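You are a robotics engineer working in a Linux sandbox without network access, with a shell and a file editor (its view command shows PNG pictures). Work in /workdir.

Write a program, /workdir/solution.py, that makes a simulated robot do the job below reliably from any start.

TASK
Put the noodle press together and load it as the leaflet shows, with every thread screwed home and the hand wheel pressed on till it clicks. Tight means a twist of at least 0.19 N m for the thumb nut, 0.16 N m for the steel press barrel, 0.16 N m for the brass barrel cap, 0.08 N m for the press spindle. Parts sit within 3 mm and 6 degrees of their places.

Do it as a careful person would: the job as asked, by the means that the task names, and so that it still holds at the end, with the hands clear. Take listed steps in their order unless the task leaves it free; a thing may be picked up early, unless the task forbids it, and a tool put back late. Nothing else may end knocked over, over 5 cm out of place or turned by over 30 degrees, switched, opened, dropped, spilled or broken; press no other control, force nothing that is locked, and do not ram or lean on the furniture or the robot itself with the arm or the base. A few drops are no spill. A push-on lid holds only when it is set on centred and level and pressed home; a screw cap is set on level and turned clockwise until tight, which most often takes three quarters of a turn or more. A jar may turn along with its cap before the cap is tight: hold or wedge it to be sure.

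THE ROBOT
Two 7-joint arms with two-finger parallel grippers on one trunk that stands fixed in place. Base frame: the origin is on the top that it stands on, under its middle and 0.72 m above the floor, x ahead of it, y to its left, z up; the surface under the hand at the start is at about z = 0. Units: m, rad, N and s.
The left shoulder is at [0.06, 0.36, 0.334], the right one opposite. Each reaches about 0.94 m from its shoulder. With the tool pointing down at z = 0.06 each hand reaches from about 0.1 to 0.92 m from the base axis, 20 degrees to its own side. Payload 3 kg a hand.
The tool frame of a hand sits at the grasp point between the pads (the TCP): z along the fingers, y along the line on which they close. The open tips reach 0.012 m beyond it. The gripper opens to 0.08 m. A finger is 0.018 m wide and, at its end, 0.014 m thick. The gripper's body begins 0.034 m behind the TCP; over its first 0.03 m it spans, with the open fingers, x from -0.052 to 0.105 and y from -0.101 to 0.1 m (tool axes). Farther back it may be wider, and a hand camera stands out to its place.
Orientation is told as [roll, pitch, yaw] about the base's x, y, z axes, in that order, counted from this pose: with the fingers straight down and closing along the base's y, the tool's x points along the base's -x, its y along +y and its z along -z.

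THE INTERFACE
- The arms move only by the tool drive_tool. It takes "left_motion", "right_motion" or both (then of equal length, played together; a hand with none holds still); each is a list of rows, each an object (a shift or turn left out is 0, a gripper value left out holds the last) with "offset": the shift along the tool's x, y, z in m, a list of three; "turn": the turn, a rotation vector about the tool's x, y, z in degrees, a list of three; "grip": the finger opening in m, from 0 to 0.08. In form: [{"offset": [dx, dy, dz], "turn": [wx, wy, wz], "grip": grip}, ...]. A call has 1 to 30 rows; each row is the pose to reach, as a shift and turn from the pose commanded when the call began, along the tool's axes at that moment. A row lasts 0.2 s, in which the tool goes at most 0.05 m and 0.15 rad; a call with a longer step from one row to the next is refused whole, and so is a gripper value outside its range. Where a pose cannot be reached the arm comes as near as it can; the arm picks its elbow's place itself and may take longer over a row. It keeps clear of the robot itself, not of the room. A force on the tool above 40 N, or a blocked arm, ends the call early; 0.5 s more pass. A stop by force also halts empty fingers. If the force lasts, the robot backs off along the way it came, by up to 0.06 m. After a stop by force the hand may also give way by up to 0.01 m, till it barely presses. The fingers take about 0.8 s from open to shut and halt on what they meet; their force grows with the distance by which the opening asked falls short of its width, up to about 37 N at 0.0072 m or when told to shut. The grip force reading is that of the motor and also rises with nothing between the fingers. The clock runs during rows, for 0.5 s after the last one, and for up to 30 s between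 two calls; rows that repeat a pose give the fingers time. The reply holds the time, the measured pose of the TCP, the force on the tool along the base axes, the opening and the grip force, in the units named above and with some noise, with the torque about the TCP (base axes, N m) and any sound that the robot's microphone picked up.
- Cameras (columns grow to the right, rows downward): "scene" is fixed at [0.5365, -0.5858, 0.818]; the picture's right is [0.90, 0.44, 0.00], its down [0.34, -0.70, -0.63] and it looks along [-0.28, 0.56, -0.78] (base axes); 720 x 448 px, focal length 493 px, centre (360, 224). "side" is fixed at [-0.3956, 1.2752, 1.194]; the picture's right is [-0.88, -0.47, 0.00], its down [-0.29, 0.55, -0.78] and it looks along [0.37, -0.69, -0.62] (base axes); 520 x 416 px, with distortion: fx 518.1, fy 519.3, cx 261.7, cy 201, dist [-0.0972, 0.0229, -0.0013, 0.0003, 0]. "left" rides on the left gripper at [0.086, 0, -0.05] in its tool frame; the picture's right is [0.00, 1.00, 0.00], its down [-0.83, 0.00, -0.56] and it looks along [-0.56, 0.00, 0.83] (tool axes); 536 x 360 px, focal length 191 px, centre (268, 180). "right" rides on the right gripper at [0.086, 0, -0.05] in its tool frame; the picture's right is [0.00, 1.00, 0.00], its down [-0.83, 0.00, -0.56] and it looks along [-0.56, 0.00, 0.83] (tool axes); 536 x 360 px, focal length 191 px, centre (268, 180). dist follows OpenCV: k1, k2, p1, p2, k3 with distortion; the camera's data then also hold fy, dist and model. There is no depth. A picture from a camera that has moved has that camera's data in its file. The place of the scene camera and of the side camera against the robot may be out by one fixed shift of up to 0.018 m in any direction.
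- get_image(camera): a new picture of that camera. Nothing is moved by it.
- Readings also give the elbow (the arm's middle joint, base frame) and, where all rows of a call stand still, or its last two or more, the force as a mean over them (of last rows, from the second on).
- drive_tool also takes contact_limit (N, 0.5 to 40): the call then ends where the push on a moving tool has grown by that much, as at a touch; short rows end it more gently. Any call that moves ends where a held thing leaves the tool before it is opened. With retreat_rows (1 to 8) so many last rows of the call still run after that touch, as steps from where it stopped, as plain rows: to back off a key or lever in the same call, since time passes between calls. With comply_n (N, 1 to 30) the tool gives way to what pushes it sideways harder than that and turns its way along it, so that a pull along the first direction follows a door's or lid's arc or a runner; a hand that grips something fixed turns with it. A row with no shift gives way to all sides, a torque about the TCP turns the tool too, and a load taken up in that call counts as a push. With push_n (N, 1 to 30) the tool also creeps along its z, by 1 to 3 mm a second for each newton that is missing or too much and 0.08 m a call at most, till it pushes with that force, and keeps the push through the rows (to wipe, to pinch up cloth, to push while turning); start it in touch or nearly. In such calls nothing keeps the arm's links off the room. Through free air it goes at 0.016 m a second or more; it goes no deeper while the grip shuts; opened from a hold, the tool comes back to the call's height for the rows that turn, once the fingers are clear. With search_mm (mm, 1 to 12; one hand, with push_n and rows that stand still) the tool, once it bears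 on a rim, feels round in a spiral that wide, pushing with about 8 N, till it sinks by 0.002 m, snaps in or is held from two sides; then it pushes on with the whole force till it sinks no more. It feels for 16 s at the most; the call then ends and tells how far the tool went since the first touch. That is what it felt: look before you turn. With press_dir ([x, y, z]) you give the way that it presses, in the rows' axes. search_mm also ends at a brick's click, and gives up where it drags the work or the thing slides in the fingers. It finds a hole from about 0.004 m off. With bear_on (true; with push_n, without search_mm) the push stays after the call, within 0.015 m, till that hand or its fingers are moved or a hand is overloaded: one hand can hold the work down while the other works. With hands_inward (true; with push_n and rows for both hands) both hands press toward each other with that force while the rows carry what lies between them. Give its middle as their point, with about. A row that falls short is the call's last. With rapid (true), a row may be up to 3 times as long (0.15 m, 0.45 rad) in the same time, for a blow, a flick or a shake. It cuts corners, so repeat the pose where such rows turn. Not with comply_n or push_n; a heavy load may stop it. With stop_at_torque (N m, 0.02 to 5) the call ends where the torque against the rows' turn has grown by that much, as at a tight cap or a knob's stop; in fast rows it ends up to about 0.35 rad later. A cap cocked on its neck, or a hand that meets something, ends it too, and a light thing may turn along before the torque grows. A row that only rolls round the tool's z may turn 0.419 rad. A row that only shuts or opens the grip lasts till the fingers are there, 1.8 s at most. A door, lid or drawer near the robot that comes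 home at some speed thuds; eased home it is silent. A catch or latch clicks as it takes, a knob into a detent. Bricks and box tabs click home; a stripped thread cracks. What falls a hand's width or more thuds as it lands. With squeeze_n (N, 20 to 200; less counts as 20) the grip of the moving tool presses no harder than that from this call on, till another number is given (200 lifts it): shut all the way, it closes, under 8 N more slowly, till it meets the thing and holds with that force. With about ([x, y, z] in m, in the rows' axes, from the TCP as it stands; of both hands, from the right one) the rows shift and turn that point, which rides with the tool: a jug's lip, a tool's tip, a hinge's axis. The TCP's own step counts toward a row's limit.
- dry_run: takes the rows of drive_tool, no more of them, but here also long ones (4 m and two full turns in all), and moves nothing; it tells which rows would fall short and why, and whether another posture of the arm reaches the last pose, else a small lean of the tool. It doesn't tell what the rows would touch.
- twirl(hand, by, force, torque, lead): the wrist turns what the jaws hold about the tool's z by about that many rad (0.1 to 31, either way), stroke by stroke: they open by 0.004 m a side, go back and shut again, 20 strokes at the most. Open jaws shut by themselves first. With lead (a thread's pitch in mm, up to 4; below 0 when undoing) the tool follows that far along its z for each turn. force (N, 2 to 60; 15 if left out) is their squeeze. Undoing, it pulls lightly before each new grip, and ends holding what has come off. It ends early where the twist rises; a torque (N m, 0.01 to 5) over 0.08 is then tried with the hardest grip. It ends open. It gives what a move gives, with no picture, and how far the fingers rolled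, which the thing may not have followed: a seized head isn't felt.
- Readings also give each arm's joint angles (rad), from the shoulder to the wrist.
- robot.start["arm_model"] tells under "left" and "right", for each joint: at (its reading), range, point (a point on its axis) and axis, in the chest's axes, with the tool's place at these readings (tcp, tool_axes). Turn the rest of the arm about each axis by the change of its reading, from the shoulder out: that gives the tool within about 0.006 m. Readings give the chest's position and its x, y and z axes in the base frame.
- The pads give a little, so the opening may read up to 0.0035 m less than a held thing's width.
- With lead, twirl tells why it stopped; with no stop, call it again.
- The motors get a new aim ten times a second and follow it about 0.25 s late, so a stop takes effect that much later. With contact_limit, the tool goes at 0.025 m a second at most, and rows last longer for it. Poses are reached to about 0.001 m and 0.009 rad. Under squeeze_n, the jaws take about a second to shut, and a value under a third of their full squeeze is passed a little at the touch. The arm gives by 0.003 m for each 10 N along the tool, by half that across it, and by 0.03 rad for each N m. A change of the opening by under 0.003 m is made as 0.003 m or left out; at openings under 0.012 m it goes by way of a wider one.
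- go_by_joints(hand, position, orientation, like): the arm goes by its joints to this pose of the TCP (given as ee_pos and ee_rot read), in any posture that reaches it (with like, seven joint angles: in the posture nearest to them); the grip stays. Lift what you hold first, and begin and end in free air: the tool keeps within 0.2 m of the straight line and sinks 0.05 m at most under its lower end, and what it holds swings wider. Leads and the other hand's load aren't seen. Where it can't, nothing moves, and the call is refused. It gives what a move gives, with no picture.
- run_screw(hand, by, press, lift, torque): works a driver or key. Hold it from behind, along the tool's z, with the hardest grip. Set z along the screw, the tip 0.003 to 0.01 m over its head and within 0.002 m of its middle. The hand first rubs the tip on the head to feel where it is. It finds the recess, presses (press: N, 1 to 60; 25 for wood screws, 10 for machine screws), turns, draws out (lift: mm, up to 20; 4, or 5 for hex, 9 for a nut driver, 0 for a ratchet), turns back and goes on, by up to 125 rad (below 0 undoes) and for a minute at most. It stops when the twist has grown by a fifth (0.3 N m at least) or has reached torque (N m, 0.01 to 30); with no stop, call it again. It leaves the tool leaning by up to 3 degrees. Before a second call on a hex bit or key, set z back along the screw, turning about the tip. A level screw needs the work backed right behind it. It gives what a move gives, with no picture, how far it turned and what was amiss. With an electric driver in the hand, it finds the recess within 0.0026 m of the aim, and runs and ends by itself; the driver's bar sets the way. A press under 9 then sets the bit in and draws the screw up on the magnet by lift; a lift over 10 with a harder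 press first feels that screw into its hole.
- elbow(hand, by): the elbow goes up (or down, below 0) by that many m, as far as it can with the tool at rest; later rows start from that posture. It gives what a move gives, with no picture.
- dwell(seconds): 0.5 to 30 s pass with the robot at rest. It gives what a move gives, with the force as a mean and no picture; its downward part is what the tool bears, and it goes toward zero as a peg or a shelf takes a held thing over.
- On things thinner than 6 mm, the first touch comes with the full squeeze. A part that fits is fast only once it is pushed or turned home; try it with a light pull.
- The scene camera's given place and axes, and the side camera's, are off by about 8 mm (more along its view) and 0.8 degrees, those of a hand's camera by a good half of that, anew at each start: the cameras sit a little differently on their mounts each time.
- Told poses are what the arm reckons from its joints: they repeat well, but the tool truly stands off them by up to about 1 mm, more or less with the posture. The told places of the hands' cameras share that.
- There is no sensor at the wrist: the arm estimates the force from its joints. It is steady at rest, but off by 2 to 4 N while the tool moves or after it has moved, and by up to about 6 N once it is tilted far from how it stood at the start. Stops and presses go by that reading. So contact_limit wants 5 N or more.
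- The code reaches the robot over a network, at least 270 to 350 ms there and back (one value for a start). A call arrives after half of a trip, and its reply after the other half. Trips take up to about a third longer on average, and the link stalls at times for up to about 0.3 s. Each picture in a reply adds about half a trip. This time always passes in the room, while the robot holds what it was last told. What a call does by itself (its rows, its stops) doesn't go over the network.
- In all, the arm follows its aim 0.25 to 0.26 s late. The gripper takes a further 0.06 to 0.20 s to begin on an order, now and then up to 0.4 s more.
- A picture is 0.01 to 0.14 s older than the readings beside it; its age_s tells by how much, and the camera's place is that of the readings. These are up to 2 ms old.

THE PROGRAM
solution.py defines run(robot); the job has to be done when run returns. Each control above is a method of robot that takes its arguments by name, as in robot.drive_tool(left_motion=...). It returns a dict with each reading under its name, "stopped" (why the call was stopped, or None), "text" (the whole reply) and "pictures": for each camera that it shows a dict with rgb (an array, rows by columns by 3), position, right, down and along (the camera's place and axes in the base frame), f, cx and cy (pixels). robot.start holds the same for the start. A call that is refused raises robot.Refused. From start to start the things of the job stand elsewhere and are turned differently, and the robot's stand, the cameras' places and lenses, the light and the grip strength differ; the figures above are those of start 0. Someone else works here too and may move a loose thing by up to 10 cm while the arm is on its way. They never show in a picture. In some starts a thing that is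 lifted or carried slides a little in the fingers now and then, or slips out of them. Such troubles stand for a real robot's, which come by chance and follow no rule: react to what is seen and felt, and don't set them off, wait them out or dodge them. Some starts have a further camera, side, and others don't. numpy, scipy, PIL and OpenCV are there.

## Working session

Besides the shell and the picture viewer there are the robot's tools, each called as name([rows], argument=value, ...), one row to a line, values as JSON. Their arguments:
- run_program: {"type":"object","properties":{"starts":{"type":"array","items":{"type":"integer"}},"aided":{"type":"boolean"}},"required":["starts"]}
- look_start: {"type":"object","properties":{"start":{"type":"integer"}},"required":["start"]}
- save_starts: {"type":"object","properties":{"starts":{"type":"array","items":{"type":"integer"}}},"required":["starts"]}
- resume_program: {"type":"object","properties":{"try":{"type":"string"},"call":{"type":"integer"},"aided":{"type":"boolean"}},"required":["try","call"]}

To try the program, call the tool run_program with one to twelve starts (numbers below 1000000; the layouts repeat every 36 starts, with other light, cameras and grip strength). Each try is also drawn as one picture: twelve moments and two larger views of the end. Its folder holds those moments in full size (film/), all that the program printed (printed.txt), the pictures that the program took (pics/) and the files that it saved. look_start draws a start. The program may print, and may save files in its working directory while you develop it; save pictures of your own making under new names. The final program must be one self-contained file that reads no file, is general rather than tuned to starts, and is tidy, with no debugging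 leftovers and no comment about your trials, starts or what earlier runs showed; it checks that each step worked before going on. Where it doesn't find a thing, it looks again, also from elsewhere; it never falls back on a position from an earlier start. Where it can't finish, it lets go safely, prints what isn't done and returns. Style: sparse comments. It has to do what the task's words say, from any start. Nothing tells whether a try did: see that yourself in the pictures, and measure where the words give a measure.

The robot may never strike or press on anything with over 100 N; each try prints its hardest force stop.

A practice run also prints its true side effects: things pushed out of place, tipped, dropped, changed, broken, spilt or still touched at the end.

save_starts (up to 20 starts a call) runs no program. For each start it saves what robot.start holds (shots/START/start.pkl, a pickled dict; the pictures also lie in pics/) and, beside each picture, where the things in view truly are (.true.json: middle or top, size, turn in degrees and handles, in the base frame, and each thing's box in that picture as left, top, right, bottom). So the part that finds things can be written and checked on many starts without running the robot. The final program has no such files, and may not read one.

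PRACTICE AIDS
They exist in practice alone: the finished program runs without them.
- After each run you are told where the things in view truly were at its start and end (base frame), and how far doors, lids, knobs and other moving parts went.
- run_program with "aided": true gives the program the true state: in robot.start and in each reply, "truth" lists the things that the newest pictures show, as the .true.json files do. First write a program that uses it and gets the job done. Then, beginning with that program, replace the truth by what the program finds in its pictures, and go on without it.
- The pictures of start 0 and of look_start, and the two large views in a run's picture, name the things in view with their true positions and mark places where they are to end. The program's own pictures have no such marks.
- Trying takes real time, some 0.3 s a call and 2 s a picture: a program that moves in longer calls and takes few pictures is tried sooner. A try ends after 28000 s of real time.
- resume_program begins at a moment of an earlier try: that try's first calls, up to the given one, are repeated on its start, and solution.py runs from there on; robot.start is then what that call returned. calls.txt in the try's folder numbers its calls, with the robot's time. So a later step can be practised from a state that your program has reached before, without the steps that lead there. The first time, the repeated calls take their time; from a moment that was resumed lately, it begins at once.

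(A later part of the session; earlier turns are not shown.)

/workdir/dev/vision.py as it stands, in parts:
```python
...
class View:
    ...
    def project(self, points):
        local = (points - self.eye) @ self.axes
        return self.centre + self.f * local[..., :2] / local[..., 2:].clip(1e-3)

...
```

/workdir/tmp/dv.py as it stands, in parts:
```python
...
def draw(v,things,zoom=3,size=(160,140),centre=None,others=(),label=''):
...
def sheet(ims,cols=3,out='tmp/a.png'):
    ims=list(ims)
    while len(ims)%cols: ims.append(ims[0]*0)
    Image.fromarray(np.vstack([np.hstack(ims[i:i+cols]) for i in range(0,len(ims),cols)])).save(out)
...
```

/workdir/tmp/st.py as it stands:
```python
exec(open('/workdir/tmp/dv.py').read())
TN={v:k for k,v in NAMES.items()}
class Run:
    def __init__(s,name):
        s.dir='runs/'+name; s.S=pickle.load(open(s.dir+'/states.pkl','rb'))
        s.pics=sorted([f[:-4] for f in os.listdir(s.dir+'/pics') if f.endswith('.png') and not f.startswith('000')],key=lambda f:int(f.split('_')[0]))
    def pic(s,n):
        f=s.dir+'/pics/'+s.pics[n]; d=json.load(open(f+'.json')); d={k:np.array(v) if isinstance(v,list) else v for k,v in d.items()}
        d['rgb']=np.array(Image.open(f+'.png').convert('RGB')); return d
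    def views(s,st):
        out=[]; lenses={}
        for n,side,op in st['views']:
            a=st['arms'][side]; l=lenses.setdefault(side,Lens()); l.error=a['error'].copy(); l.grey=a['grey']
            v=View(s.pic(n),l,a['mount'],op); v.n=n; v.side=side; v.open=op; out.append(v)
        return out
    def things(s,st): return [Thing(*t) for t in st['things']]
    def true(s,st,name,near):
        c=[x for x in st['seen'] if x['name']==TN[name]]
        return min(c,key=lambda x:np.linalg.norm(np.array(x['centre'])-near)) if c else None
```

```bash
cd /workdir; cat tmp/o1.txt; for s in 1 4; do echo "--- $s"; awk '/BUILD \(.ring/{f=1} f' runs/024_start$s/log.txt | grep -v "miss\|travel\|  sight\|  roll" | cut -c1-230 | head -90; done
```

```text
36 0 OK cpu 44 sim 1378 calls 576 pics 148 r l l l r r l relay die 0 l l l l relay dough 0 l r l l relay spindle 80 r r
37 1 OK cpu 13 sim 1275 calls 502 pics 128 r l r r r r r r l l r l r r
38 2 OK cpu 52 sim 1388 calls 568 pics 145 l l r l l l r r r relay barrel 0 l r r r relay cap 0 l l relay spindle 80 r r
39 3 OK cpu 44 sim 1357 calls 566 pics 146 l l l l r l relay nut 0 l l l l l r l relay cap 0 l l relay spindle 80 l l
40 4 OK cpu 16 sim 1255 calls 511 pics 132 l l r r r r l relay die 0 l r r l l l l l
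41 5 BAD cpu 3 sim 131 calls 69 pics 18 l [leg: no hand can take it where it lies] [leg: no hand can take it where it lies] FAILED leg
42 6 OK cpu 36 sim 1339 calls 559 pics 142 l relay spindle 80 l r r r r r relay nut 0 r l l relay ring 0 l l l r l l l
43 7 OK cpu 18 sim 1306 calls 531 pics 139 l l l r relay bridge 0 r r r r l relay ring 0 l l l r r r r
44 8 OK cpu 13 sim 1266 calls 509 pics 133 l l l r r r relay nut 0 r l l r l l l l l
45 9 OK cpu 14 sim 1316 calls 523 pics 133 r l l l l r r r l l relay dough 0 l r l l r
46 10 OK cpu 34 sim 1332 calls 548 pics 140 l l l l l r relay nut 0 r r l l l r l l relay spindle 80 l r
47 11 BAD cpu 77 sim 97 calls 47 pics 14 r [catch dish: the right arm found no way] [catch dish: the right arm found no way] FAILED dish [the right arm found no way] [the right arm found no way] [the right arm found no way]
48 12 OK cpu 25 sim 1367 calls 579 pics 148 l l l l l relay nut 0 l r relay nut 0 r r r r relay barrel 0 r r relay dough 0 r l l l r
49 13 OK cpu 16 sim 1309 calls 548 pics 139 l l r r r r relay nut 0 r r r l l r r r r relay wheel 0 r
50 14 OK cpu 32 sim 1327 calls 558 pics 147 r relay spindle 80 l l l l l relay nut 0 l l l l relay ring 0 l l l l l r r
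51 15 OK cpu 19 sim 1312 calls 538 pics 140 l l r r l l l relay die 0 l l l relay barrel 0 l l r l l l
52 16 OK cpu 26 sim 1517 calls 648 pics 160 l l l l l l r relay die 0 l r relay ring 0 l r relay barrel 0 l r relay dough 0 l l r relay cap 0 l r r
53 17 OK cpu 48 sim 1310 calls 537 pics 139 r l l l r r r l relay ring 0 l l l l r r relay spindle 80 r r
54 18 OK cpu 15 sim 1256 calls 513 pics 134 l l r r r l l relay die 0 l l l l l l l r
55 19 OK cpu 49 sim 1335 calls 546 pics 138 l l l l l r l l l l l relay piston 0 r l [spindle: the left arm found no way] r relay spindle 80 l r
56 20 OK cpu 58 sim 1390 calls 570 pics 145 l l l l r l l relay die 0 l r r r l l l relay spindle 80 r r relay wheel 0 r
57 21 OK cpu 12 sim 1241 calls 498 pics 129 l l r r r r r r l l r l l l
58 22 BAD cpu 168 sim 1075 calls 445 pics 114 l l r r r relay nut 0 r l l l l l r l r [spindle: the right arm found no way] [spindle: the right arm found no way] FAILED spindle [the right arm found no way] [the right arm found no way] [the right arm found no way]
59 23 OK cpu 37 sim 1339 calls 551 pics 139 l l r r r relay nut 0 r l r r r r r l r relay spindle 80 l l
60 24 OK cpu 40 sim 1446 calls 600 pics 148 l l r r r r relay nut 0 r l relay die 0 r l l l r l relay cap 0 r r relay spindle 80 l l
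61 25 OK cpu 30 sim 1425 calls 592 pics 150 l l r r l l r r relay ring 0 r r l l relay piston 0 l r relay cap 0 r r l relay wheel 0 r
62 26 OK cpu 13 sim 1257 calls 502 pics 128 l l r r r r r r l l l l r l
63 27 OK cpu 39 sim 1338 calls 546 pics 138 r r r r r r l l l l relay dough 0 l l l r relay spindle 80 l r
64 28 OK cpu 37 sim 1306 calls 540 pics 140 r r r r r r relay nut 0 r l l l l l l l relay spindle 80 l r
65 29 OK cpu 47 sim 1385 calls 584 pics 151 r l l l l l relay nut 0 l l l l r relay dough 0 r l r r relay spindle 80 r r relay wheel 0 r
66 30 OK cpu 14 sim 1243 calls 505 pics 131 l l l l r r l l l l l r l l relay wheel 0 l
67 31 OK cpu 33 sim 1578 calls 684 pics 169 r l l l l relay nut 0 l l l relay die 0 l r relay ring 0 l r relay barrel 0 l r relay dough 0 l r relay piston 0 l r relay cap 0 l l r
68 32 OK cpu 18 sim 1304 calls 539 pics 140 l l r r r relay nut 0 l l l l l l r r relay cap 0 r r r
69 33 OK cpu 24 sim 1369 calls 568 pics 145 l l r r r r relay nut 0 r l r relay ring 0 r r r relay dough 0 r l r l r
70 34 OK cpu 37 sim 1353 calls 565 pics 144 l l l l l l l r relay ring 0 l r relay barrel 0 r l l l r relay spindle 80 l r
71 35 OK cpu 51 sim 1338 calls 559 pics 141 l r r r r relay nut 0 r r relay nut 0 r r l l l r r l relay spindle 80 r r
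--- 1
 466 1092.3 === BUILD ('ring', 0) cpu 51
 466 1092.3 TAKE ring p[ 417.  -268.4    0. ] yaw 0.0 tilt 0.0 TRUE c[ 416. -268.    4.] foot 0 yaw 22.0 tilt 0 {}
 474 1103.5 refit 0.76 ring p[ 416.3 -268.3    0.3] yaw 0.0 tilt 0.0 TRUE c[ 416. -268.    4.] foot 0 yaw 22.0 tilt 0 views [91, 92]
 475 1103.5    grip r [ 425.2 -252.2   65.7] [ -0.  -0. -30.] F [ 0.  -1.1 -0.2] open 16.8 0N q   
 476 1105.2    take r [ 426.4 -251.1   40.2] [  0.   0. -30.] F [-0.1  0.3  0.4] open 16.8 0N q   
 477 1106.3    take r [ 426.  -249.9   16.4] [ -0.   0. -30.] F [ 0.9 -0.3  1.4] open 16.8 0N q  {'contact_limit': 9} 
 478 1108.7    grip r [ 425.8 -249.9   16.3] [ -0.   0. -30.] F [-0.5  0.3  0.9] open 4.1 33N q   
 479 1109.9    take r [ 425.2 -250.    61. ] [ -0.   0. -30.] F [ 0.6  0.4 -0.9] open 4.1 33N q   
 480 1111.6 feel 0.30 moved [ 0. -0.  0.] [ 0. -0. -0.] ring p[ 415.8 -268.1   45.3] yaw 0.0 tilt 0.1 TRUE c[ 416. -267.   50.] foot 46 yaw 23.0 tilt 0 view 93
 480 1111.6 took with right goal ring p[315.1  99.2  92.4] yaw 90.3 tilt 0.0 TRUE c[ 416. -267.   50.]  hold [ -0.7 -19.8  15.8]
 480 1111.6 DELIVER right
 485 1118.2 feel 0.26 moved [ 0. -0.  0.] [-0.  0. -0.] ring p[315.6  98.8 125.1] yaw 75.3 tilt 0.2 TRUE c[315. 100. 130.] foot 125 yaw 98.0 tilt 0 view 94
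 485 1118.2 refit 1.01 bridge p[315.2  98.8  74.9] yaw 90.3 tilt 0.1 TRUE c[315.  99.  84.] foot 74 yaw -89.0 tilt 0 views [94]
 486 1118.2    insert r [299.9 112.9 113.1] [ 0.  0. 45.] F [0.6 0.  2.1] open 4.1 34N q   
 487 1120.4    insert r [300.4 113.4 108.1] [-0.  0. 45.] F [0.1 0.  0.5] open 4.1 33N q  {'contact_limit': 6} 
 488 1122.0    grip r [300.5 113.4 108. ] [-0.  0. 45.] F [0.1 0.  0.4] open 15.2 0N q   
 489 1123.2    inspect r [301.2 113.3 137.7] [-0.  0. 45.] F [-0.6 -1.5  0. ] open 15.2 0N q   
 490 1124.5    inspect r [301.1 113.4 162.1] [-0.  0. 45.] F [-0.5 -0.6 -0.5] open 80.0 0N q   
 496 1133.3 refit 1.00 bridge p[315.   99.1  74.6] yaw 90.3 tilt 0.1 TRUE c[315.  99.  84.] foot 74 yaw -89.0 tilt 0 views [95, 96]
 496 1133.3 refit 0.64 ring p[314.7  99.5  92.3] yaw 75.3 tilt 0.5 TRUE c[315. 100.  96.] foot 92 yaw 98.0 tilt 0 views [95, 96]
 496 1133.3 === BUILD ('barrel', 0) cpu 52
 496 1133.3 TAKE barrel p[ 150.4 -112.7    0. ] yaw 0.0 tilt 0.0 TRUE c[ 148. -114.   32.] foot 0 yaw 93.0 tilt 0 {}
 508 1156.4 refit 1.27 barrel p[ 149.  -112.8   -0. ] yaw 0.0 tilt 0.0 TRUE c[ 148. -114.   32.] foot 0 yaw 93.0 tilt 0 views [97, 98]
 509 1156.4    grip l [ 149.5 -114.5  102.8] [   0.    0. -165.] F [0.6 1.6 2.6] open 55.9 0N q   
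 510 1157.7    take l [ 147.7 -113.1   77.1] [   0.    0. -165.] F [-0.2  0.2  2.3] open 55.9 0N q   
 511 1158.9    take l [ 147.2 -113.3   52.5] [   0.   -0. -165.] F [1.9 1.7 1.5] open 55.9 0N q  {'contact_limit': 9} 
 512 1161.5    grip l [ 147.3 -113.3   52.6] [  -0.   -0. -165.] F [0.9 2.7 3.5] open 44.4 33N q   
 513 1163.4    take l [ 147.4 -113.1   96.9] [  -0.   -0. -165.] F [ 0.3  1.1 -0.8] open 44.4 33N q   
 514 1165.0 feel 1.27 moved [0. 0. 0.] [ 0. -0.  0.] barrel p[ 148.7 -112.5   44.1] yaw 0.1 tilt 0.1 TRUE c[ 148. -114.   76.] foot 44 yaw 93.0 tilt 0 view 99
 514 1165.0 took with left goal barrel p[315.   99.1  91.2] yaw 90.3 tilt 0.0 TRUE c[ 148. -114.   76. hold [ 0.6  0.  52.6]
 514 1165.0 DELIVER left
 524 1178.7 feel 1.38 moved [ 0.  0. -0.] [-0.  0. -0.] barrel p[314.5  98.8 124.2] yaw 75.3 tilt 0.1 TRUE c[314.  97. 156.] foot 124 yaw 168.0 tilt 0 view 100
 524 1178.7 refit 0.76 bridge p[315.9 100.8  74.6] yaw 90.8 tilt 0.1 TRUE c[315.  99.  84.] foot 74 yaw -89.0 tilt 0 views [100, 101]
 525 1178.7    insert l [315.3 100.2 150. ] [ -0.  -0. -89.] F [-0.5  2.  -0.2] open 44.4 32N q   
 526 1180.5    insert l [314.4  99.6 143. ] [ -0.  -0. -89.] F [ 1.   0.3 -2.2] open 44.4 33N q  {'contact_limit': 6} 
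 527 1182.3    grip l [314.4  99.7 143. ] [ -0.  -0. -89.] F [ 0.1  1.7 -0.3] open 55.4 0N q   
 528 1183.5    inspect l [314.1  99.9 172.9] [  0.  -0. -89.] F [0.6 0.3 0.9] open 55.4 0N q   
 529 1184.8    inspect l [314.5  99.8 198.1] [  0.  -0. -89.] F [0.6 1.  0.5] open 80.0 0N q   
 535 1193.8 refit 1.03 bridge p[315.9 100.7  74.4] yaw 90.8 tilt 0.1 TRUE c[315.  99.  84.] foot 74 yaw -89.0 tilt 0 views [102, 103]
 535 1193.8 refit 1.45 barrel p[315.9 100.8  90.4] yaw 75.8 tilt 0.1 TRUE c[315.  99. 122.] foot 90 yaw 169.0 tilt 0 views [102, 103]
 535 1193.8 FASTEN barrel p[315.9 100.8  90.4] yaw 75.8 tilt 0.1 TRUE c[315.  99. 122.] foot 90 yaw 169.0 tilt 0 [0.1 3.9]
 536 1193.8    fasten l [314.5  99.7 168.9] [  0.  -0. -89.] F [1.4 1.5 1.1] open 55.9 0N q   
 537 1195.7    fasten l [315.3 100.1 143. ] [ -0.  -0. -89.] F [-0.3  1.   1.4] open 55.9 0N q  {'contact_limit': 9} 
 538 1198.1    fasten l [314.2 100.2 139. ] [ -1.  -0. 130.] F [0.5 1.1 1.3] open 67.4 0N q  {'by': 22.48612916379361, 'force': 15, 'torque': 0.26, 'lead': 1.5} fingers rolled: 18.151
 539 1265.0    inspect l [314.2 100.5 169.1] [ -1.  -0. 130.] F [-0.6  1.9  0.5] open 67.4 0N q   
 540 1266.4    inspect l [314.5 100.4 193.9] [ -1.  -0. 130.] F [-1.2  2.   2.5] open 80.0 0N q   
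 546 1275.3 refit 1.01 bridge p[315.9 101.2  74.3] yaw 90.7 tilt 0.1 TRUE c[315.  99.  84.] foot 74 yaw -90.0 tilt 0 views [104, 105]
 546 1275.3 refit 1.33 barrel p[316.1 101.1  85.9] yaw 75.8 tilt 0.2 TRUE c[315.  99. 118.] foot 86 yaw -151.0 tilt 0 views [104, 105]
 546 1275.3 FASTEN barrel p[316.1 101.1  85.9] yaw 75.8 tilt 0.2 TRUE c[315.  99. 118.] foot 86 yaw -151.0 tilt 0 [ 0.2 -0.4]
 547 1275.3    fasten l [314.6 100.5 164.5] [  0.   0. 130.] F [1.4 1.7 3.1] open 55.9 0N q   
 548 1277.2    fasten l [314.9 100.1 138.8] [  0.   0. 130.] F [0.4 0.8 2.3] open 55.9 0N q  {'contact_limit': 9} 
 549 1279.7    fasten l [314.9 100.4 139.2] [ -0.   0. -84.] F [ 1.7  2.1 -0.2] open 67.4 0N q  {'by': 6.0, 'force': 15, 'torque': 0.26, 'lead': 1.5} fingers rolled: 0.367 stopped: the twist at the wrist rose to the torque asked f
 550 1302.8    inspect l [314.9 100.4 168.9] [ -0.  -0. -84.] F [0.7 2.7 0.5] open 67.4 0N q   
 551 1304.1    inspect l [314.7 100.6 193.8] [ -0.   0. -84.] F [0.4 1.8 1.6] open 80.0 0N q   
 557 1312.8 refit 1.09 bridge p[316.  100.8  74.1] yaw 90.9 tilt 0.1 TRUE c[315.  99.  84.] foot 74 yaw -89.0 tilt 0 views [106, 107]
 557 1312.8 refit 1.46 barrel p[315.9 100.9  85.6] yaw 75.8 tilt 0.2 TRUE c[315.  99. 118.] foot 86 yaw 174.0 tilt 0 views [106, 107]
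 557 1312.8 FASTEN barrel p[315.9 100.9  85.6] yaw 75.8 tilt 0.2 TRUE c[315.  99. 118.] foot 86 yaw 174.0 tilt 0 [ 0.2 -0.6]
 558 1312.8    fasten l [314.7 100.7 163.7] [ -0.  -0. -84.] F [-0.2  1.5  1.5] open 55.9 0N q   
 559 1314.7    fasten l [314.8 100.7 138.8] [ -0.  -0. -84.] F [2.2 1.9 0.8] open 55.9 0N q  {'contact_limit': 9} 
 560 1317.1    fasten l [314.6 100.6 138.9] [ -0.  -0. -87.] F [1.  0.2 1.6] open 67.4 0N q  {'by': 6.0, 'force': 15, 'torque': 0.26, 'lead': 1.5} fingers rolled: 0.017 stopped: the twist at the wrist rose to the torque asked for
 561 1330.3    inspect l [314.3 100.7 168.5] [ -0.  -0. -87.] F [0.7 0.8 0.8] open 67.4 0N q   
 562 1331.5    inspect l [314.6 100.9 193.9] [ -0.  -0. -87.] F [-0.8  3.2  1.2] open 80.0 0N q   
 568 1340.3 refit 1.11 bridge p[315.9 100.8  74.5] yaw 90.9 tilt 0.1 TRUE c[315.  99.  84.] foot 74 yaw -89.0 tilt 0 views [108, 109]
 568 1340.3 refit 1.44 barrel p[316.  100.8  85.7] yaw 75.8 tilt 0.1 TRUE c[315.  99. 118.] foot 86 yaw 171.0 tilt 0 views [108, 109]
 568 1340.3 === BUILD ('dough', 0) cpu 55
 568 1340.3 TAKE dough p[ 232.3 -213.6    0. ] yaw 0.0 tilt 0.0 TRUE c[ 231. -214.   17.] foot 0 yaw -44.0 tilt 0 {}
 576 1350.8 refit 1.18 dough p[ 232.1 -212.8   -1.4] yaw 0.0 tilt 0.0 TRUE c[ 231. -214.   17.] foot 0 yaw -44.0 tilt 0 views [110, 111]
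 577 1350.8    grip l [ 230.9 -214.1   82.4] [  0.   0. -75.] F [-0.2  1.7  1.4] open 45.1 0N q   
 578 1352.3    take l [ 231.3 -213.6   58.1] [ -0.  -0. -75.] F [1.1 1.3 2.1] open 45.1 0N q   
 579 1353.3    take l [ 230.8 -213.8   31.8] [  0.  -0. -75.] F [-0.6  2.2  2.2] open 45.1 0N q  {'contact_limit': 9} 
 580 1355.7    grip l [ 230.8 -213.7   31.7] [  0.  -0. -75.] F [-0.4  2.2  2.1] open 35.0 0N q   
 581 1356.9    grip l [ 230.8 -213.7   31.7] [  0.  -0. -75.] F [-0.4  2.1  2.1] open 32.2 1N q   
 582 1358.4    take l [ 230.4 -213.6   77.2] [  0.  -0. -75.] F [0.7 1.1 0.1] open 32.2 1N q   
 583 1360.0 feel 0.65 moved [-0.  -0.  -4.8] [-0. -0.  0.] dough p[ 231.7 -212.8   48.7] yaw -0.0 tilt 0.2 TRUE c[ 231. -214.   62.] foot 45 yaw -44.0 tilt 0 view 112
 583 1360.0 took with left goal dough p[315.9 100.7 130.7] yaw 75.8 tilt 0.0 TRUE c[ 231. -214.   62.] hold [ 0.3 -0.  28.4]
 583 1360.0 DELIVER left
 587 1365.5 feel 0.49 moved [ 0. -0.  0.] [0. 0. 0.] dough p[ 340.1 -140.1   39.9] yaw 15.0 tilt 0.4 TRUE c[ 339. -142.   53.] foot 36 yaw -29.0 tilt 0 view 113
 588 1365.5    deliver l [ 338.9 -141.    36.5] [ -0.  -0. -60.] F [0.4 0.6 0.2] open 32.2 1N q   
 589 1367.6    deliver l [ 339.4 -141.4   28.5] [ -1.   0. -60.] F [2.  0.5 3. ] open 32.2 1N q  {'contact_limit': 6} 
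 590 1369.6    grip l [ 339.3 -141.3   27.4] [ -1.   0. -60.] F [1.6 2.2 1.6] open 43.2 0N q   
 591 1370.8    inspect l [ 339.5 -140.9   58. ] [ -1.   0. -60.] F [0.4 2.9 0.9] open 43.2 0N q   
 592 1372.1    inspect l [ 339.4 -140.9  117.7] [ -1.   0. -60.] F [1.3 0.6 1.6] open 80.0 0N q   
 598 1380.6 refit 1.12 dough p[ 340.8 -140.1   -1.7] yaw 15.0 tilt 0.0 TRUE c[ 340. -142.   17.] foot 0 yaw -31.0 tilt 0 views [114, 115]
 598 1380.6 TAKE dough p[ 340.8 -140.1   -1.7] yaw 15.0 tilt 0.0 TRUE c[ 340. -142.   17.] foot 0 yaw -31.0 tilt 0 {}
 606 1390.2 refit 1.14 dough p[ 340.9 -140.5   -1.5] yaw 15.0 tilt 0.0 TRUE c[ 340. -142.   17.] foot 0 yaw -31.0 tilt 0 views [116, 117]
 607 1390.2    grip l [ 338.6 -141.1   82. ] [  0.   0. -45.] F [0.  2.1 2. ] open 45.1 0N q   
 608 1391.6    take l [ 339.5 -141.1   57.9] [ -1.   0. -45.] F [0.7 1.  1.4] open 45.1 0N q   
 609 1392.8    take l [ 339.7 -141.5   32.6] [  0.   0. -45.] F [0.8 1.2 1.7] open 45.1 0N q  {'contact_limit': 9} 
 610 1395.2    grip l [ 339.8 -141.5   32.7] [  0.   0. -45.] F [0.8 1.3 1.7] open 35.0 0N q   
 611 1396.5    grip l [ 339.7 -141.5   32.6] [  0.   0. -45.] F [0.9 1.2 1.7] open 32.2 1N q   
--- 4
 532 1172.8 === BUILD ('ring', 0) cpu 56
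 532 1172.8 TAKE ring p[ 424.9 -396.6    0. ] yaw 0.0 tilt 0.0 TRUE c[ 424. -397.    4.] foot 0 yaw 25.0 tilt 0 {}
 543 1191.6 refit 0.01 ring p[ 421.  -398.6    0.2] yaw 0.0 tilt 0.0 TRUE c[ 407. -468.    4.] foot 0 yaw 27.0 tilt 0 views [105, 106]
 543 1191.6 refit 0.01 ring p[ 410.3 -391.    -0.1] yaw 0.0 tilt 0.0 TRUE c[ 407. -468.    4.] foot 0 yaw 27.0 tilt 0 views [105, 106]
 543 1191.6 !!! seal ring: it was not where it had been
 543 1191.6 HUNT ring p[ 424.9 -396.6    0. ] yaw 0.0 tilt 0.0 TRUE c[ 407. -468.    4.] foot 0 yaw 27.0 tilt 0
 560 1216.5 seek [('ring p[ 408.1 -467.8    0. ] yaw 0.0 tilt 0.0 TRUE c[ 407. -', '1.02')]
 568 1227.3 seek [('ring p[ 408.4 -468.2    0. ] yaw 0.0 tilt 0.0 TRUE c[ 407. -', '0.83')]
 568 1227.3 hunted ring p[ 408.4 -468.2    0. ] yaw 0.0 tilt 0.0 TRUE c[ 407. -468.    4.] foot 0 yaw 27.0 tilt 0
 568 1227.3 TAKE ring p[ 408.4 -468.2    0. ] yaw 0.0 tilt 0.0 TRUE c[ 407. -468.    4.] foot 0 yaw 27.0 tilt 0 {}
 576 1238.3 refit 0.85 ring p[ 408.1 -468.     0.5] yaw 0.0 tilt 0.0 TRUE c[ 407. -468.    4.] foot 0 yaw 27.0 tilt 0 views [113, 114]
 577 1238.3    grip r [ 427.  -469.1   66.6] [  0.  -0. -90.] F [ 1.7 -0.7 -1.3] open 16.1 0N q   
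 578 1239.9    take r [ 426.9 -467.8   40.5] [  0.  -0. -90.] F [ 1.4 -1.   0.8] open 16.1 0N q   
 579 1241.0    take r [ 427.3 -468.3   15.4] [  0.   0. -90.] F [ 1.3 -0.7  1.4] open 16.1 0N q  {'contact_limit': 9} 
 580 1243.4    grip r [ 427.3 -468.3   15.5] [  0.   0. -89.] F [ 1.4 -0.9  1.5] open 4.6 30N q   
 581 1244.7    take r [ 427.5 -468.7   60.6] [  0.   0. -89.] F [ 1.9  1.  -1.5] open 4.2 30N q   
 582 1246.3 feel 0.34 moved [0. 0. 0.] [0. 0. 0.] ring p[ 408.5 -468.1   45.2] yaw -0.0 tilt 0.1 TRUE c[ 408. -469.   49.] foot 45 yaw 28.0 tilt 0 view 115
 582 1246.3 took with right goal ring p[314.1   0.3  92.2] yaw 90.8 tilt 0.0 TRUE c[ 408. -469.   49.]  hold [  0.1 -19.8  14.9]
 582 1246.3 DELIVER right
 587 1253.6 feel 0.27 moved [ 0. -0.  0.] [ 0. -0.  0.] ring p[313.5  -0.5 123.8] yaw 61.2 tilt 0.3 TRUE c[314.  -1. 127.] foot 123 yaw 90.0 tilt 0 view 116
 587 1253.6 refit 0.98 bridge p[315.5   0.3  74.7] yaw 90.6 tilt 0.4 TRUE c[315.   0.  84.] foot 74 yaw 90.0 tilt 0 views [116]
 588 1253.6    insert r [325.4  17.3 112.3] [  0.   1. -29.] F [ 1.1 -0.1  0.5] open 4.2 30N q   
 589 1255.9    insert r [325.6  17.5 108.9] [ -0.   0. -29.] F [ 0.8 -0.6  1.1] open 4.2 30N q  {'contact_limit': 6} stopped in row 5 (right hand): the force on the tool changed by as much as was asked; the commanded pose now lies
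 590 1257.8    insert r [325.2  17.5 111.8] [ -0.   0. -29.] F [ 2.2 -0.3 -1.6] open 4.2 30N q   
 591 1258.9    insert r [325.3  17.5 111.7] [  0.   0. -29.] F [ 2.1  0.2 -1.8] open 4.2 30N q   
 592 1260.2    insert r [326.8  16.7 109.3] [ -0.   0. -29.] F [1.  0.1 3.5] open 4.2 30N q  {'contact_limit': 6} 
 593 1261.8    insert r [326.9  16.6 109.5] [  0.   0. -29.] F [ 1.5  1.  -0.3] open 4.2 30N q   
 594 1262.8    insert r [322.6  18.1 111.8] [ -0.   1. -29.] F [ 2.3 -0.1 -2. ] open 4.2 30N q   
 595 1264.1    insert r [324.4  17.5 107.3] [ -0.   1. -29.] F [0.8 0.6 0.3] open 4.2 30N q  {'contact_limit': 6} stopped in row 4 (right hand): the force on the tool changed by as much as was asked; the commanded pose now lies on
 596 1265.8    grip r [324.5  17.6 107.3] [ -0.   1. -29.] F [1.  0.9 0.1] open 15.0 0N q   
 597 1267.0    inspect r [325.2  17.1 137.7] [ -0.   1. -29.] F [ 2.2  0.  -2.5] open 15.0 0N q   
 598 1268.3    inspect r [324.8  17.8 162.2] [ -0.   1. -29.] F [ 2.1 -0.1 -0.6] open 79.8 0N q   
 604 1277.3 refit 0.96 bridge p[315.6   0.3  74.5] yaw 90.6 tilt 0.4 TRUE c[315.   0.  84.] foot 74 yaw 90.0 tilt 0 views [117, 118]
 604 1277.3 refit 0.58 ring p[316.5   0.4  92.2] yaw 60.6 tilt 0.3 TRUE c[316.   0.  96.] foot 92 yaw 93.0 tilt 0 views [117, 118]
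 604 1277.3 === BUILD ('barrel', 0) cpu 59
 604 1277.3 TAKE barrel p[ 369.  -196.2    0. ] yaw 0.0 tilt 0.0 TRUE c[ 368. -197.   32.] foot 0 yaw 152.0 tilt 0 {}
 612 1287.8 refit 1.25 barrel p[ 369.3 -196.1   -0.2] yaw 0.0 tilt 0.0 TRUE c[ 368. -197.   32.] foot 0 yaw 152.0 tilt 0 views [119, 120]
 613 1287.8    grip r [ 368.3 -197.3  102.1] [  0.   1. -45.] F [ 1.3  0.7 -1.4] open 55.6 0N q   
 614 1289.2    take r [ 367.6 -195.4   76.5] [  0.   0. -45.] F [ 1.2 -0.4  0.7] open 55.6 0N q   
 615 1290.2    take r [ 369.7 -196.7   52.1] [  0.  -0. -45.] F [0.3 0.6 0.4] open 55.6 0N q  {'contact_limit': 9} 
 616 1292.9    grip r [ 369.5 -196.7   52.1] [  0.  -0. -45.] F [1.  0.2 0.2] open 45.1 30N q   
 617 1294.9    take r [ 369.1 -196.3   97.1] [  0.  -0. -45.] F [ 0.8  0.4 -3.7] open 45.1 30N q   
 618 1296.6 feel 1.20 moved [ 0. -0. -0.] [0. 0. 0.] barrel p[ 369.1 -195.1   44.4] yaw 0.0 tilt 0.1 TRUE c[ 368. -196.   77.] foot 45 yaw 152.0 tilt 0 view 121
 618 1296.6 took with right goal barrel p[315.7   0.3  91.1] yaw 90.6 tilt 0.0 TRUE c[ 368. -196.   77. hold [ 0.9  0.  52.3]
 618 1296.6 DELIVER right
 628 1310.3 feel 1.18 moved [ 0. -0. -0.] [-0.  0.  0.] barrel p[316.3   1.  123.6] yaw 60.6 tilt 0.3 TRUE c[315.   1. 156.] foot 124 yaw -148.0 tilt 0 view 122
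 628 1310.3 refit 0.70 bridge p[315.6   0.1  74.7] yaw 90.7 tilt 0.4 TRUE c[315.   0.  84.] foot 74 yaw 90.0 tilt 0 views [122, 123]
 629 1310.3    insert r [316.1  -0.9 148.6] [ 0. -0. 16.] F [ 1.5 -0.3 -1.4] open 45.1 30N q   
 630 1312.2    insert r [316.    0.1 142.6] [ 0. -0. 16.] F [ 1.9 -0.9 -2.5] open 45.1 30N q  {'contact_limit': 6} stopped in row 5 (right hand): the force on the tool changed by as much as was asked; the commanded pose now lies o
 631 1314.3    grip r [316.1   0.2 142.7] [ 0. -0. 16.] F [ 2.  -0.2 -0.2] open 56.0 0N q   
 632 1315.5    inspect r [315.6  -0.  172.5] [ 0. -0. 16.] F [ 1.3  0.5 -1.7] open 56.0 0N q   
 633 1316.9    inspect r [315.6   0.1 197.3] [ 0. -0. 16.] F [ 2.4  0.5 -2.9] open 80.1 0N q   
 639 1326.0 refit 0.99 bridge p[315.5  -0.   74.4] yaw 90.7 tilt 0.4 TRUE c[315.   0.  84.] foot 74 yaw 90.0 tilt 0 views [124, 125]
 639 1326.0 refit 1.31 barrel p[315.4   0.3  90.2] yaw 60.7 tilt 0.1 TRUE c[315.   0. 122.] foot 90 yaw -147.0 tilt 0 views [124, 125]
 639 1326.0 FASTEN barrel p[315.4   0.3  90.2] yaw 60.7 tilt 0.1 TRUE c[315.   0. 122.] foot 90 yaw -147.0 tilt 0 [0.4 3.8]
 640 1326.0    fasten r [314.9   0.1 167.5] [-0. -0. 16.] F [2.9 0.  0. ] open 56.0 0N q   
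 641 1328.0    fasten r [315.2   0.  143.6] [ 0. -0. 16.] F [ 1.2 -0.1  0.1] open 56.0 0N q  {'contact_limit': 9} 
 642 1330.4    fasten r [314.9  -0.4 139.3] [  0.  -0. -35.] F [1.7 0.6 0. ] open 67.9 0N q  {'by': 21.95608699591137, 'force': 15, 'torque': 0.26, 'lead': 1.5} fingers rolled: 16.581
 643 1395.7    inspect r [314.1   0.3 169.6] [  0.  -0. -35.] F [ 1.9  0.  -3.1] open 67.9 0N q   
 644 1396.9    inspect r [314.7   0.3 194.4] [  0.  -0. -35.] F [ 1.4  0.6 -2.8] open 79.8 0N q   
 650 1406.1 refit 0.93 bridge p[315.8   0.3  74.1] yaw 90.6 tilt 0.4 TRUE c[315.   0.  84.] foot 74 yaw 90.0 tilt 0 views [126, 127]
 650 1406.1 refit 1.35 barrel p[315.6   0.3  86.2] yaw 60.7 tilt 0.2 TRUE c[315.   0. 118.] foot 86 yaw -19.0 tilt 0 views [126, 127]
 650 1406.1 FASTEN barrel p[315.6   0.3  86.2] yaw 60.7 tilt 0.2 TRUE c[315.   0. 118.] foot 86 yaw -19.0 tilt 0 [0.3 0.2]
 651 1406.1    fasten r [314.7  -0.2 165.2] [  0.  -0. -35.] F [0.9 0.3 0.2] open 56.0 0N q   
 652 1408.0    fasten r [314.9   0.2 139.2] [  0.  -0. -35.] F [ 1.  -0.2  0.5] open 56.0 0N q  {'contact_limit': 9} 
 653 1410.4    fasten r [314.9   0.2 138.9] [ 0. -0. 79.] F [ 1.  -0.2 -0.5] open 67.9 0N q  {'by': 6.6328963845232956, 'force': 15, 'torque': 0.26, 'lead': 1.5} fingers rolled: 1.937 stopped: the twist at the wrist rose to the to
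 654 1436.0    inspect r [314.6  -0.1 168.7] [ 0. -0. 79.] F [ 1.  -0.3 -1.2] open 67.9 0N q   
 655 1437.3    inspect r [314.9   0.7 194. ] [ 0. -0. 79.] F [ 1.9  0.7 -1.5] open 79.8 0N q   
 661 1446.6 refit 1.07 bridge p[315.5   0.4  74.2] yaw 90.6 tilt 0.4 TRUE c[315.   0.  84.] foot 74 yaw 91.0 tilt 0 views [128, 129]
 661 1446.6 refit 1.35 barrel p[315.4   0.3  85.9] yaw 60.7 tilt 0.1 TRUE c[315.   0. 118.] foot 86 yaw -140.0 tilt 0 views [128, 129]
 661 1446.6 FASTEN barrel p[315.4   0.3  85.9] yaw 60.7 tilt 0.1 TRUE c[315.   0. 118.] foot 86 yaw -140.0 tilt 0 [ 0.2 -0.3]
 662 1446.6    fasten r [314.6  -0.  164.6] [-0.  0. 79.] F [2.4 1.7 0.6] open 56.0 0N q   
 663 1448.5    fasten r [314.8  -0.2 139.1] [-0.  0. 79.] F [2.2 0.7 1. ] open 56.0 0N q  {'contact_limit': 9} 
 664 1450.9    fasten r [315.    0.1 139.2] [-0.  0. 74.] F [ 1.4 -0.7  0.5] open 67.9 0N q  {'by': 6.0, 'force': 15, 'torque': 0.26, 'lead': 1.5} fingers rolled: 0.035 stopped: the twist at the wrist rose to the torque asked for
 665 1464.0    inspect r [314.9  -0.5 168.3] [-0.  0. 74.] F [ 0.7  0.1 -1.7] open 67.9 0N q   
 666 1465.2    inspect r [314.6   0.1 194. ] [-0.  0. 74.] F [ 1.5  0.4 -1.2] open 79.8 0N q   
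 672 1474.3 refit 1.05 bridge p[315.7   0.1  74. ] yaw 90.7 tilt 0.4 TRUE c[315.   0.  84.] foot 74 yaw 91.0 tilt 0 views [130, 131]
 672 1474.3 refit 1.40 barrel p[315.5   0.2  85.7] yaw 60.7 tilt 0.2 TRUE c[315.   0. 118.] foot 86 yaw -144.0 tilt 0 views [130, 131]
 672 1474.3 === BUILD ('dough', 0) cpu 61
 672 1474.3 TAKE dough p[167.4 -75.4   0. ] yaw 0.0 tilt 0.0 TRUE c[168. -75.  17.] foot 0 yaw 168.0 tilt 0 {}
 685 1499.6 refit 1.08 dough p[166.9 -74.6  -0.8] yaw 0.0 tilt 0.0 TRUE c[168. -75.  17.] foot 0 yaw 168.0 tilt 0 views [132, 133]
 686 1499.6    grip l [168.2 -76.6  83.8] [ -0.   1. 165.] F [ 0.   1.1 -1.2] open 44.8 0N q   
 687 1501.1    take l [168.7 -74.8  57.6] [  0.   0. 165.] F [-0.3  0.1  0.4] open 44.8 0N q   
 688 1502.2    take l [168.7 -75.6  33.6] [  0.   0. 165.] F [-0.4 -0.4  1.8] open 44.8 0N q  {'contact_limit': 9} 
 689 1504.7    grip l [168.7 -75.6  33.6] [  0.   0. 165.] F [-0.3 -0.4  1.6] open 34.7 0N q   
 690 1505.9    grip l [168.7 -75.6  33.6] [  0.   0. 165.] F [-0.3 -0.5  1.7] open 32.2 1N q   
 691 1507.4    take l [168.2 -75.8  78.4] [  0.   0. 165.] F [ 0.5  0.  -1.2] open 32.2 1N q   
 692 1509.2 feel 0.63 moved [-0.  -0.  -4.3] [0. 0. 0.] dough p[166.3 -75.3  48.6] yaw 0.0 tilt 0.1 TRUE c[167. -75.  62.] foot 45 yaw 168.0 tilt 0 view 134
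 692 1509.2 took with left goal dough p[315.6   0.2 130.7] yaw 60.7 tilt 0.0 TRUE c[167. -75.  62.] fo hold [-0.5 -0.  30.1]
 692 1509.2 DELIVER left
```

```bash
cd /workdir; cat > tmp/lb.sh <<'E'
#!/bin/sh
# brief log: RUN FROM TO width
awk -v a=$2 -v b=$3 '$1+0>=a && $1+0<=b' runs/$1/log.txt | grep -v "^ *miss\|  travel\|  sight\|  roll\|  grip\|  inspect" | sed 's/stopped in row [0-9]* ([a-z]* hand): the force on the tool changed.*/CONTACT/; s/{.contact_limit.: [0-9]*}//; s/ q  */ /; s/views .*//' | cut -c1-${4:-170}
E
chmod +x tmp/lb.sh; tmp/lb.sh 024_start4 692 725 | uniq | head -24; echo; tmp/lb.sh 024_start26 570 762 | grep -v "DELIVER" | head -70
```

```text
 692 1509.2 feel 0.63 moved [-0.  -0.  -4.3] [0. 0. 0.] dough p[166.3 -75.3  48.6] yaw 0.0 tilt 0.1 TRUE c[167. -75.  62.] foot 45 yaw 168.0 tilt 0 view 134
 692 1509.2 took with left goal dough p[315.6   0.2 130.7] yaw 60.7 tilt 0.0 TRUE c[167. -75.  62.] fo hold [-0.5 -0.  30.1]
 692 1509.2 DELIVER left
 702 1522.2 feel 0.66 moved [-0. -0. -0.] [-0. -0. -0.] dough p[315.7   0.3 179.4] yaw 16.1 tilt 0.4 TRUE c[316.   0. 192.] foot 175 yaw -176.0 tilt 0 view 135
 702 1522.2 refit 1.10 barrel p[313.8   0.1  86.2] yaw 60.7 tilt 0.2 TRUE c[315.   0. 118.] foot 86 yaw -144.0 tilt 0 
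 703 1522.2    insert l [316.1  -0.3 183. ] [  -0.   -0. -180.] F [-0.3 -0.4 -0.1] open 32.2 2N 
 704 1524.0    insert l [316.7  -1.  162.2] [   0.   -0. -179.] F [-1.3  0.2  1.9] open 32.2 1N 
 713 1538.5 refit 1.18 barrel p[313.9   0.5  86.3] yaw 60.7 tilt 0.2 TRUE c[315.   0. 118.] foot 86 yaw -144.0 tilt 0 
 713 1538.5 refit 0.36 dough p[315.1   2.8 120.3] yaw 15.7 tilt 0.7 TRUE c[315.  -1. 109.] foot 92 yaw -176.0 tilt 0 
 713 1538.5 HUNT dough p[315.1   2.8 120.3] yaw 15.7 tilt 0.7 TRUE c[315.  -1. 109.] foot 92 yaw -176.0 tilt 0
 724 1552.2 hunted dough p[310.3   4.8  91.8] yaw 60.1 tilt 15.9 TRUE c[315.  -1. 109.] foot 92 yaw -176.0 tilt 0
 724 1552.2 TAKE dough p[310.3   4.8  91.8] yaw 60.1 tilt 15.9 TRUE c[315.  -1. 109.] foot 92 yaw -176.0 tilt 0 {}
 724 1552.2 !!! dough: no hand can take it where it lies
 724 1552.2 TAKE dough p[310.3   4.8  91.8] yaw 60.1 tilt 15.9 TRUE c[315.  -1. 109.] foot 92 yaw -176.0 tilt 0 {}
 724 1552.2 !!! dough: no hand can take it where it lies
 724 1552.2 TAKE dough p[310.3   4.8  91.8] yaw 60.1 tilt 15.9 TRUE c[315.  -1. 109.] foot 92 yaw -176.0 tilt 0 {}
 724 1552.2 !!! dough: no hand can take it where it lies
 724 1552.2 TAKE dough p[310.3   4.8  91.8] yaw 60.1 tilt 15.9 TRUE c[315.  -1. 109.] foot 92 yaw -176.0 tilt 0 {}
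 724 1552.2 !!! dough: no hand can take it where it lies
 724 1552.2 TAKE dough p[310.3   4.8  91.8] yaw 60.1 tilt 15.9 TRUE c[315.  -1. 109.] foot 92 yaw -176.0 tilt 0 {}
 724 1552.2 !!! dough: no hand can take it where it lies
 724 1552.2 TAKE dough p[310.3   4.8  91.8] yaw 60.1 tilt 15.9 TRUE c[315.  -1. 109.] foot 92 yaw -176.0 tilt 0 {}
 724 1552.2 !!! dough: no hand can take it where it lies
 724 1552.2 TAKE dough p[310.3   4.8  91.8] yaw 60.1 tilt 15.9 TRUE c[315.  -1. 109.] foot 92 yaw -176.0 tilt 0 {}

 572 1356.7 refit 1.01 bridge p[315.   -0.1  74.4] yaw 90.0 tilt 0.3 TRUE c[314.  -1.  84.] foot 74 yaw -90.0 tilt 0 
 572 1356.7 refit 1.21 barrel p[315.    0.1  86.1] yaw -30.1 tilt 0.2 TRUE c[314.  -1. 118.] foot 86 yaw 63.0 tilt 0 
 572 1356.7 === BUILD ('dough', 0) cpu 54
 572 1356.7 TAKE dough p[ 453.9 -200.5    0. ] yaw 0.0 tilt 0.0 TRUE c[ 451. -197.   17.] foot 0 yaw -82.0 tilt 0 {}
 580 1368.6 refit 0.90 dough p[ 452.4 -196.1   -1.3] yaw 0.0 tilt 0.0 TRUE c[ 451. -197.   17.] foot 0 yaw -82.0 tilt 0 
 582 1370.1    take l [ 451.6 -197.5   57.8] [  0.   0. 120.] F [-0.1 -0.7  0.7] open 45.0 0N 
 583 1371.2    take l [ 451.8 -196.1   32.7] [  0.   0. 120.] F [ 0.8 -0.7  1.1] open 45.0 0N 
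 586 1377.1    take l [ 451.4 -196.8   77.9] [  0.   0. 120.] F [-0.5  0.7  0.4] open 32.4 0N 
 587 1379.3 !!! dough: it is not in the fingers
 587 1379.3 HUNT dough p[ 452.4 -196.6    0. ] yaw -0.0 tilt 0.1 TRUE c[ 451. -199.   17.] foot 0 yaw -80.0 tilt 0
 605 1412.3 seek [('dough p[ 451.7 -197.2    0. ] yaw 0.0 tilt 0.0 TRUE c[ 451. ', '0.93')]
 616 1431.7 seek [('dough p[ 451.6 -197.8    0. ] yaw 0.0 tilt 0.0 TRUE c[ 451. ', '0.88')]
 616 1431.7 hunted dough p[ 451.6 -197.8    0. ] yaw 0.0 tilt 0.0 TRUE c[ 451. -199.   17.] foot 0 yaw -80.0 tilt 0
 616 1431.7 TAKE dough p[ 451.6 -197.8    0. ] yaw 0.0 tilt 0.0 TRUE c[ 451. -199.   17.] foot 0 yaw -80.0 tilt 0 {}
 624 1442.9 refit 0.96 dough p[ 451.7 -197.6   -1.4] yaw 0.0 tilt 0.0 TRUE c[ 451. -199.   17.] foot 0 yaw -80.0 tilt 0 
 626 1444.4    take l [ 451.5 -198.7   57.7] [ -0.  -0. -75.] F [0.3 0.2 0.6] open 45.0 0N 
 627 1445.6    take l [ 450.4 -197.6   31.8] [  0.  -0. -75.] F [0.7 1.4 1.4] open 45.0 0N 
 630 1450.9    take l [ 450.5 -197.7   76.5] [  0.  -0. -75.] F [-0.3  1.8 -0.1] open 32.1 1N 
 631 1452.6 feel 0.50 moved [-0.  0. -5.] [0.  0.1 0. ] dough p[ 451.5 -197.9   48.3] yaw 0.0 tilt 0.2 TRUE c[ 451. -199.   62.] foot 45 yaw -80.0 tilt 0 view 122
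 631 1452.6 took with left goal dough p[314.9   0.  131.1] yaw -30.1 tilt 0.0 TRUE c[ 451. -199.   62. hold [-0.8 -0.  28.2]
 635 1459.6 feel 0.49 moved [ 0. -0.  0.] [-0.  0. -0.] dough p[440.   79.3  41.2] yaw 45.0 tilt 0.2 TRUE c[439.  78.  54.] foot 37 yaw -35.0 tilt 0 view 123
 636 1459.6    deliver l [438.4  79.1  36.3] [ -0.   0. -30.] F [ 0.6 -0.4  3. ] open 32.1 1N 
 637 1461.9    deliver l [438.5  78.5  28. ] [  0.  -0. -30.] F [-0.5 -0.2  4.2] open 32.1 2N 
 646 1475.8 refit 0.94 dough p[440.1  79.1  -2.1] yaw 45.0 tilt 0.0 TRUE c[439.  78.  17.] foot 0 yaw -36.0 tilt 0 
 646 1475.8 TAKE dough p[440.1  79.1  -2.1] yaw 45.0 tilt 0.0 TRUE c[439.  78.  17.] foot 0 yaw -36.0 tilt 0 {}
 654 1485.7 refit 0.97 dough p[439.8  79.1  -1.6] yaw 45.0 tilt 0.0 TRUE c[439.  78.  17.] foot 0 yaw -36.0 tilt 0 
 656 1487.3    take l [439.4  77.6  56.9] [  0.   0. -30.] F [-1.4  1.6  1.7] open 45.0 0N 
 657 1488.4    take l [439.5  78.4  32.9] [  0.   0. -30.] F [ 0.8 -0.2  2.5] open 45.0 0N 
 660 1493.9    take l [438.5  79.   77.8] [  0.   0. -30.] F [-0.1  0.3 -1. ] open 30.6 2N 
 661 1495.6 feel 0.39 moved [-0.  -0.  -5.6] [-0.  -0.1 -0. ] dough p[439.4  80.1  48.9] yaw 45.1 tilt 0.2 TRUE c[439.  79.  62.] foot 45 yaw -36.0 tilt 0 view 128
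 661 1495.6 took with left goal dough p[314.9   0.  131.1] yaw -30.1 tilt 0.0 TRUE c[439.  79.  62.] f hold [-0.2 -0.  28.8]
 671 1509.1 !!! dough: it is not in the fingers
 671 1509.1 HUNT dough p[314.5  -0.2   0. ] yaw 15.0 tilt 0.2 TRUE c[314.  -2. 192.] foot 175 yaw -66.0 tilt 0
 682 1524.0 hunted dough p[314.8  -7.1 137.1] yaw -27.8 tilt 28.2 TRUE c[313.   1. 153.] foot 130 yaw -68.0 tilt 22
 682 1524.0 TAKE dough p[314.8  -7.1 137.1] yaw -27.8 tilt 28.2 TRUE c[313.   1. 153.] foot 130 yaw -68.0 tilt 22 {}
 694 1550.2 refit 1.06 dough p[314.9  -9.  137.6] yaw -27.8 tilt 28.2 TRUE c[313.   1. 153.] foot 130 yaw -68.0 tilt 22 
 696 1551.9    take r [312.5   7.8 193. ] [  2.  28. 104.] F [ 0.6  0.1 -0.1] open 45.0 0N 
 697 1553.0    take r [311.5   7.4 167.4] [  2.  28. 104.] F [-0.4 -1.5  0.6] open 45.0 0N 
 700 1558.4    take r [311.7   7.1 212.4] [  2.  28. 104.] F [ 0.5 -0.1 -1.7] open 32.1 0N 
 701 1560.2 feel 0.34 moved [-0. -0. -0.] [-0. -0. -0.] dough p[314.7  -9.2 182.8] yaw -27.9 tilt 28.1 TRUE c[315.   0. 109.] foot 92 yaw -69.0 tilt 0 view 136
 701 1560.2 took with right goal dough p[314.9   0.  131.1] yaw -30.1 tilt 0.0 TRUE c[315.   0. 109.] f hold [ 0.2 -0.  33.9]
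 710 1573.3 !!! dough: it is not in the fingers
 710 1573.3 HUNT dough p[314.2  -0.1   0. ] yaw -75.1 tilt 0.4 TRUE c[315.   0. 109.] foot 92 yaw -69.0 tilt 0
 737 1612.2 seek [('dough p[527.8  32.2  16.9] yaw 89.5 tilt 90.0 TRUE c[315.   ', '0.54'), ('dough p[ 524.9 -104.1   16.9] yaw -91.7 tilt 90.0 TRUE c[315', '0.44'), ('do
 749 1638.8 seek []
 760 1655.6 seek [('dough p[ 532.7 -218.3   16.9] yaw -104.1 tilt 90.0 TRUE c[31', '0.52')]
 760 1655.6 hunted dough p[ 539.7 -101.1   14.6] yaw -17.0 tilt 88.2 TRUE c[315.   0. 109.] foot 92 yaw -69.0 tilt 0
 760 1655.6 TAKE dough p[ 539.7 -101.1   14.6] yaw -17.0 tilt 88.2 TRUE c[315.   0. 109.] foot 92 yaw -69.0 tilt 0 {}
 760 1655.6 !!! dough: no hand can take it where it lies
 760 1655.6 TAKE dough p[ 539.7 -101.1   14.6] yaw -17.0 tilt 88.2 TRUE c[315.   0. 109.] foot 92 yaw -69.0 tilt 0 {}
 760 1655.6 !!! dough: no hand can take it where it lies
 760 1655.6 TAKE dough p[ 539.7 -101.1   14.6] yaw -17.0 tilt 88.2 TRUE c[315.   0. 109.] foot 92 yaw -69.0 tilt 0 {}
 760 1655.6 !!! dough: no hand can take it where it lies
 760 1655.6 TAKE dough p[ 539.7 -101.1   14.6] yaw -17.0 tilt 88.2 TRUE c[315.   0. 109.] foot 92 yaw -69.0 tilt 0 {}
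 760 1655.6 !!! dough: no hand can take it where it lies
 760 1655.6 TAKE dough p[ 539.7 -101.1   14.6] yaw -17.0 tilt 88.2 TRUE c[315.   0. 109.] foot 92 yaw -69.0 tilt 0 {}
 760 1655.6 !!! dough: no hand can take it where it lies
 760 1655.6 TAKE dough p[ 539.7 -101.1   14.6] yaw -17.0 tilt 88.2 TRUE c[315.   0. 109.] foot 92 yaw -69.0 tilt 0 {}
 760 1655.6 !!! dough: no hand can take it where it lies
 762 1690.8 !!! not done: dough, piston, barrel cap, spindle, hand wheel
```

```bash
cd /workdir; cat > tmp/v1.py <<'E'
exec(open('/workdir/tmp/st.py').read())
def show(run,picks,out='tmp/a.png',cols=3,zoom=2,size=(250,190)):
    r=Run(run); ims=[]
    for n,name in picks:
        st=[s for s in r.S if any(v[0]==n for v in s['views'])][-1]
        v=[x for x in r.views(st) if x.n==n][0]; T=r.things(st)
        t=[x for x in T if x.name==name][0]; tr=r.true(st,name,t.middle)
        c=np.array(tr['centre']) if tr else t.middle
        ims.append(draw(v,[],zoom,size,v.project(c),label='%s %d'%(run[4:],n)))
    return ims
if __name__=='__main__':
    ims=[]
    for run,picks in eval(sys.argv[1]): ims+=show(run,picks)
    sheet(ims,3)
E
grep -h "dough.*view" runs/024_start4/log.txt | sed 's/p\[.*view/view/' | head; grep -h "dough.*view" runs/024_start26/log.txt | sed 's/p\[.*view/view/' | head -20
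python3 tmp/v1.py "[('024_start4',[(133,'dough'),(134,'dough'),(135,'dough'),(136,'dough'),(137,'dough'),(138,'dough')]),('024_start26',[(122,'dough'),(123,'dough'),(129,'dough')])]"
```

```text
 685 1499.6 refit 1.08 dough views [132, 133]
 692 1509.2 feel 0.63 moved [-0.  -0.  -4.3] [0. 0. 0.] dough view 134
 702 1522.2 feel 0.66 moved [-0. -0. -0.] [-0. -0. -0.] dough view 135
 713 1538.5 refit 0.36 dough views [137, 138]
 580 1368.6 refit 0.90 dough views [110, 111]
 624 1442.9 refit 0.96 dough views [120, 121]
 631 1452.6 feel 0.50 moved [-0.  0. -5.] [0.  0.1 0. ] dough view 122
 635 1459.6 feel 0.49 moved [ 0. -0.  0.] [-0.  0. -0.] dough view 123
 646 1475.8 refit 0.94 dough views [124, 125]
 654 1485.7 refit 0.97 dough views [126, 127]
 661 1495.6 feel 0.39 moved [-0.  -0.  -5.6] [-0.  -0.1 -0. ] dough view 128
 694 1550.2 refit 1.06 dough views [134, 135]
 701 1560.2 feel 0.34 moved [-0. -0. -0.] [-0. -0. -0.] dough view 136
```

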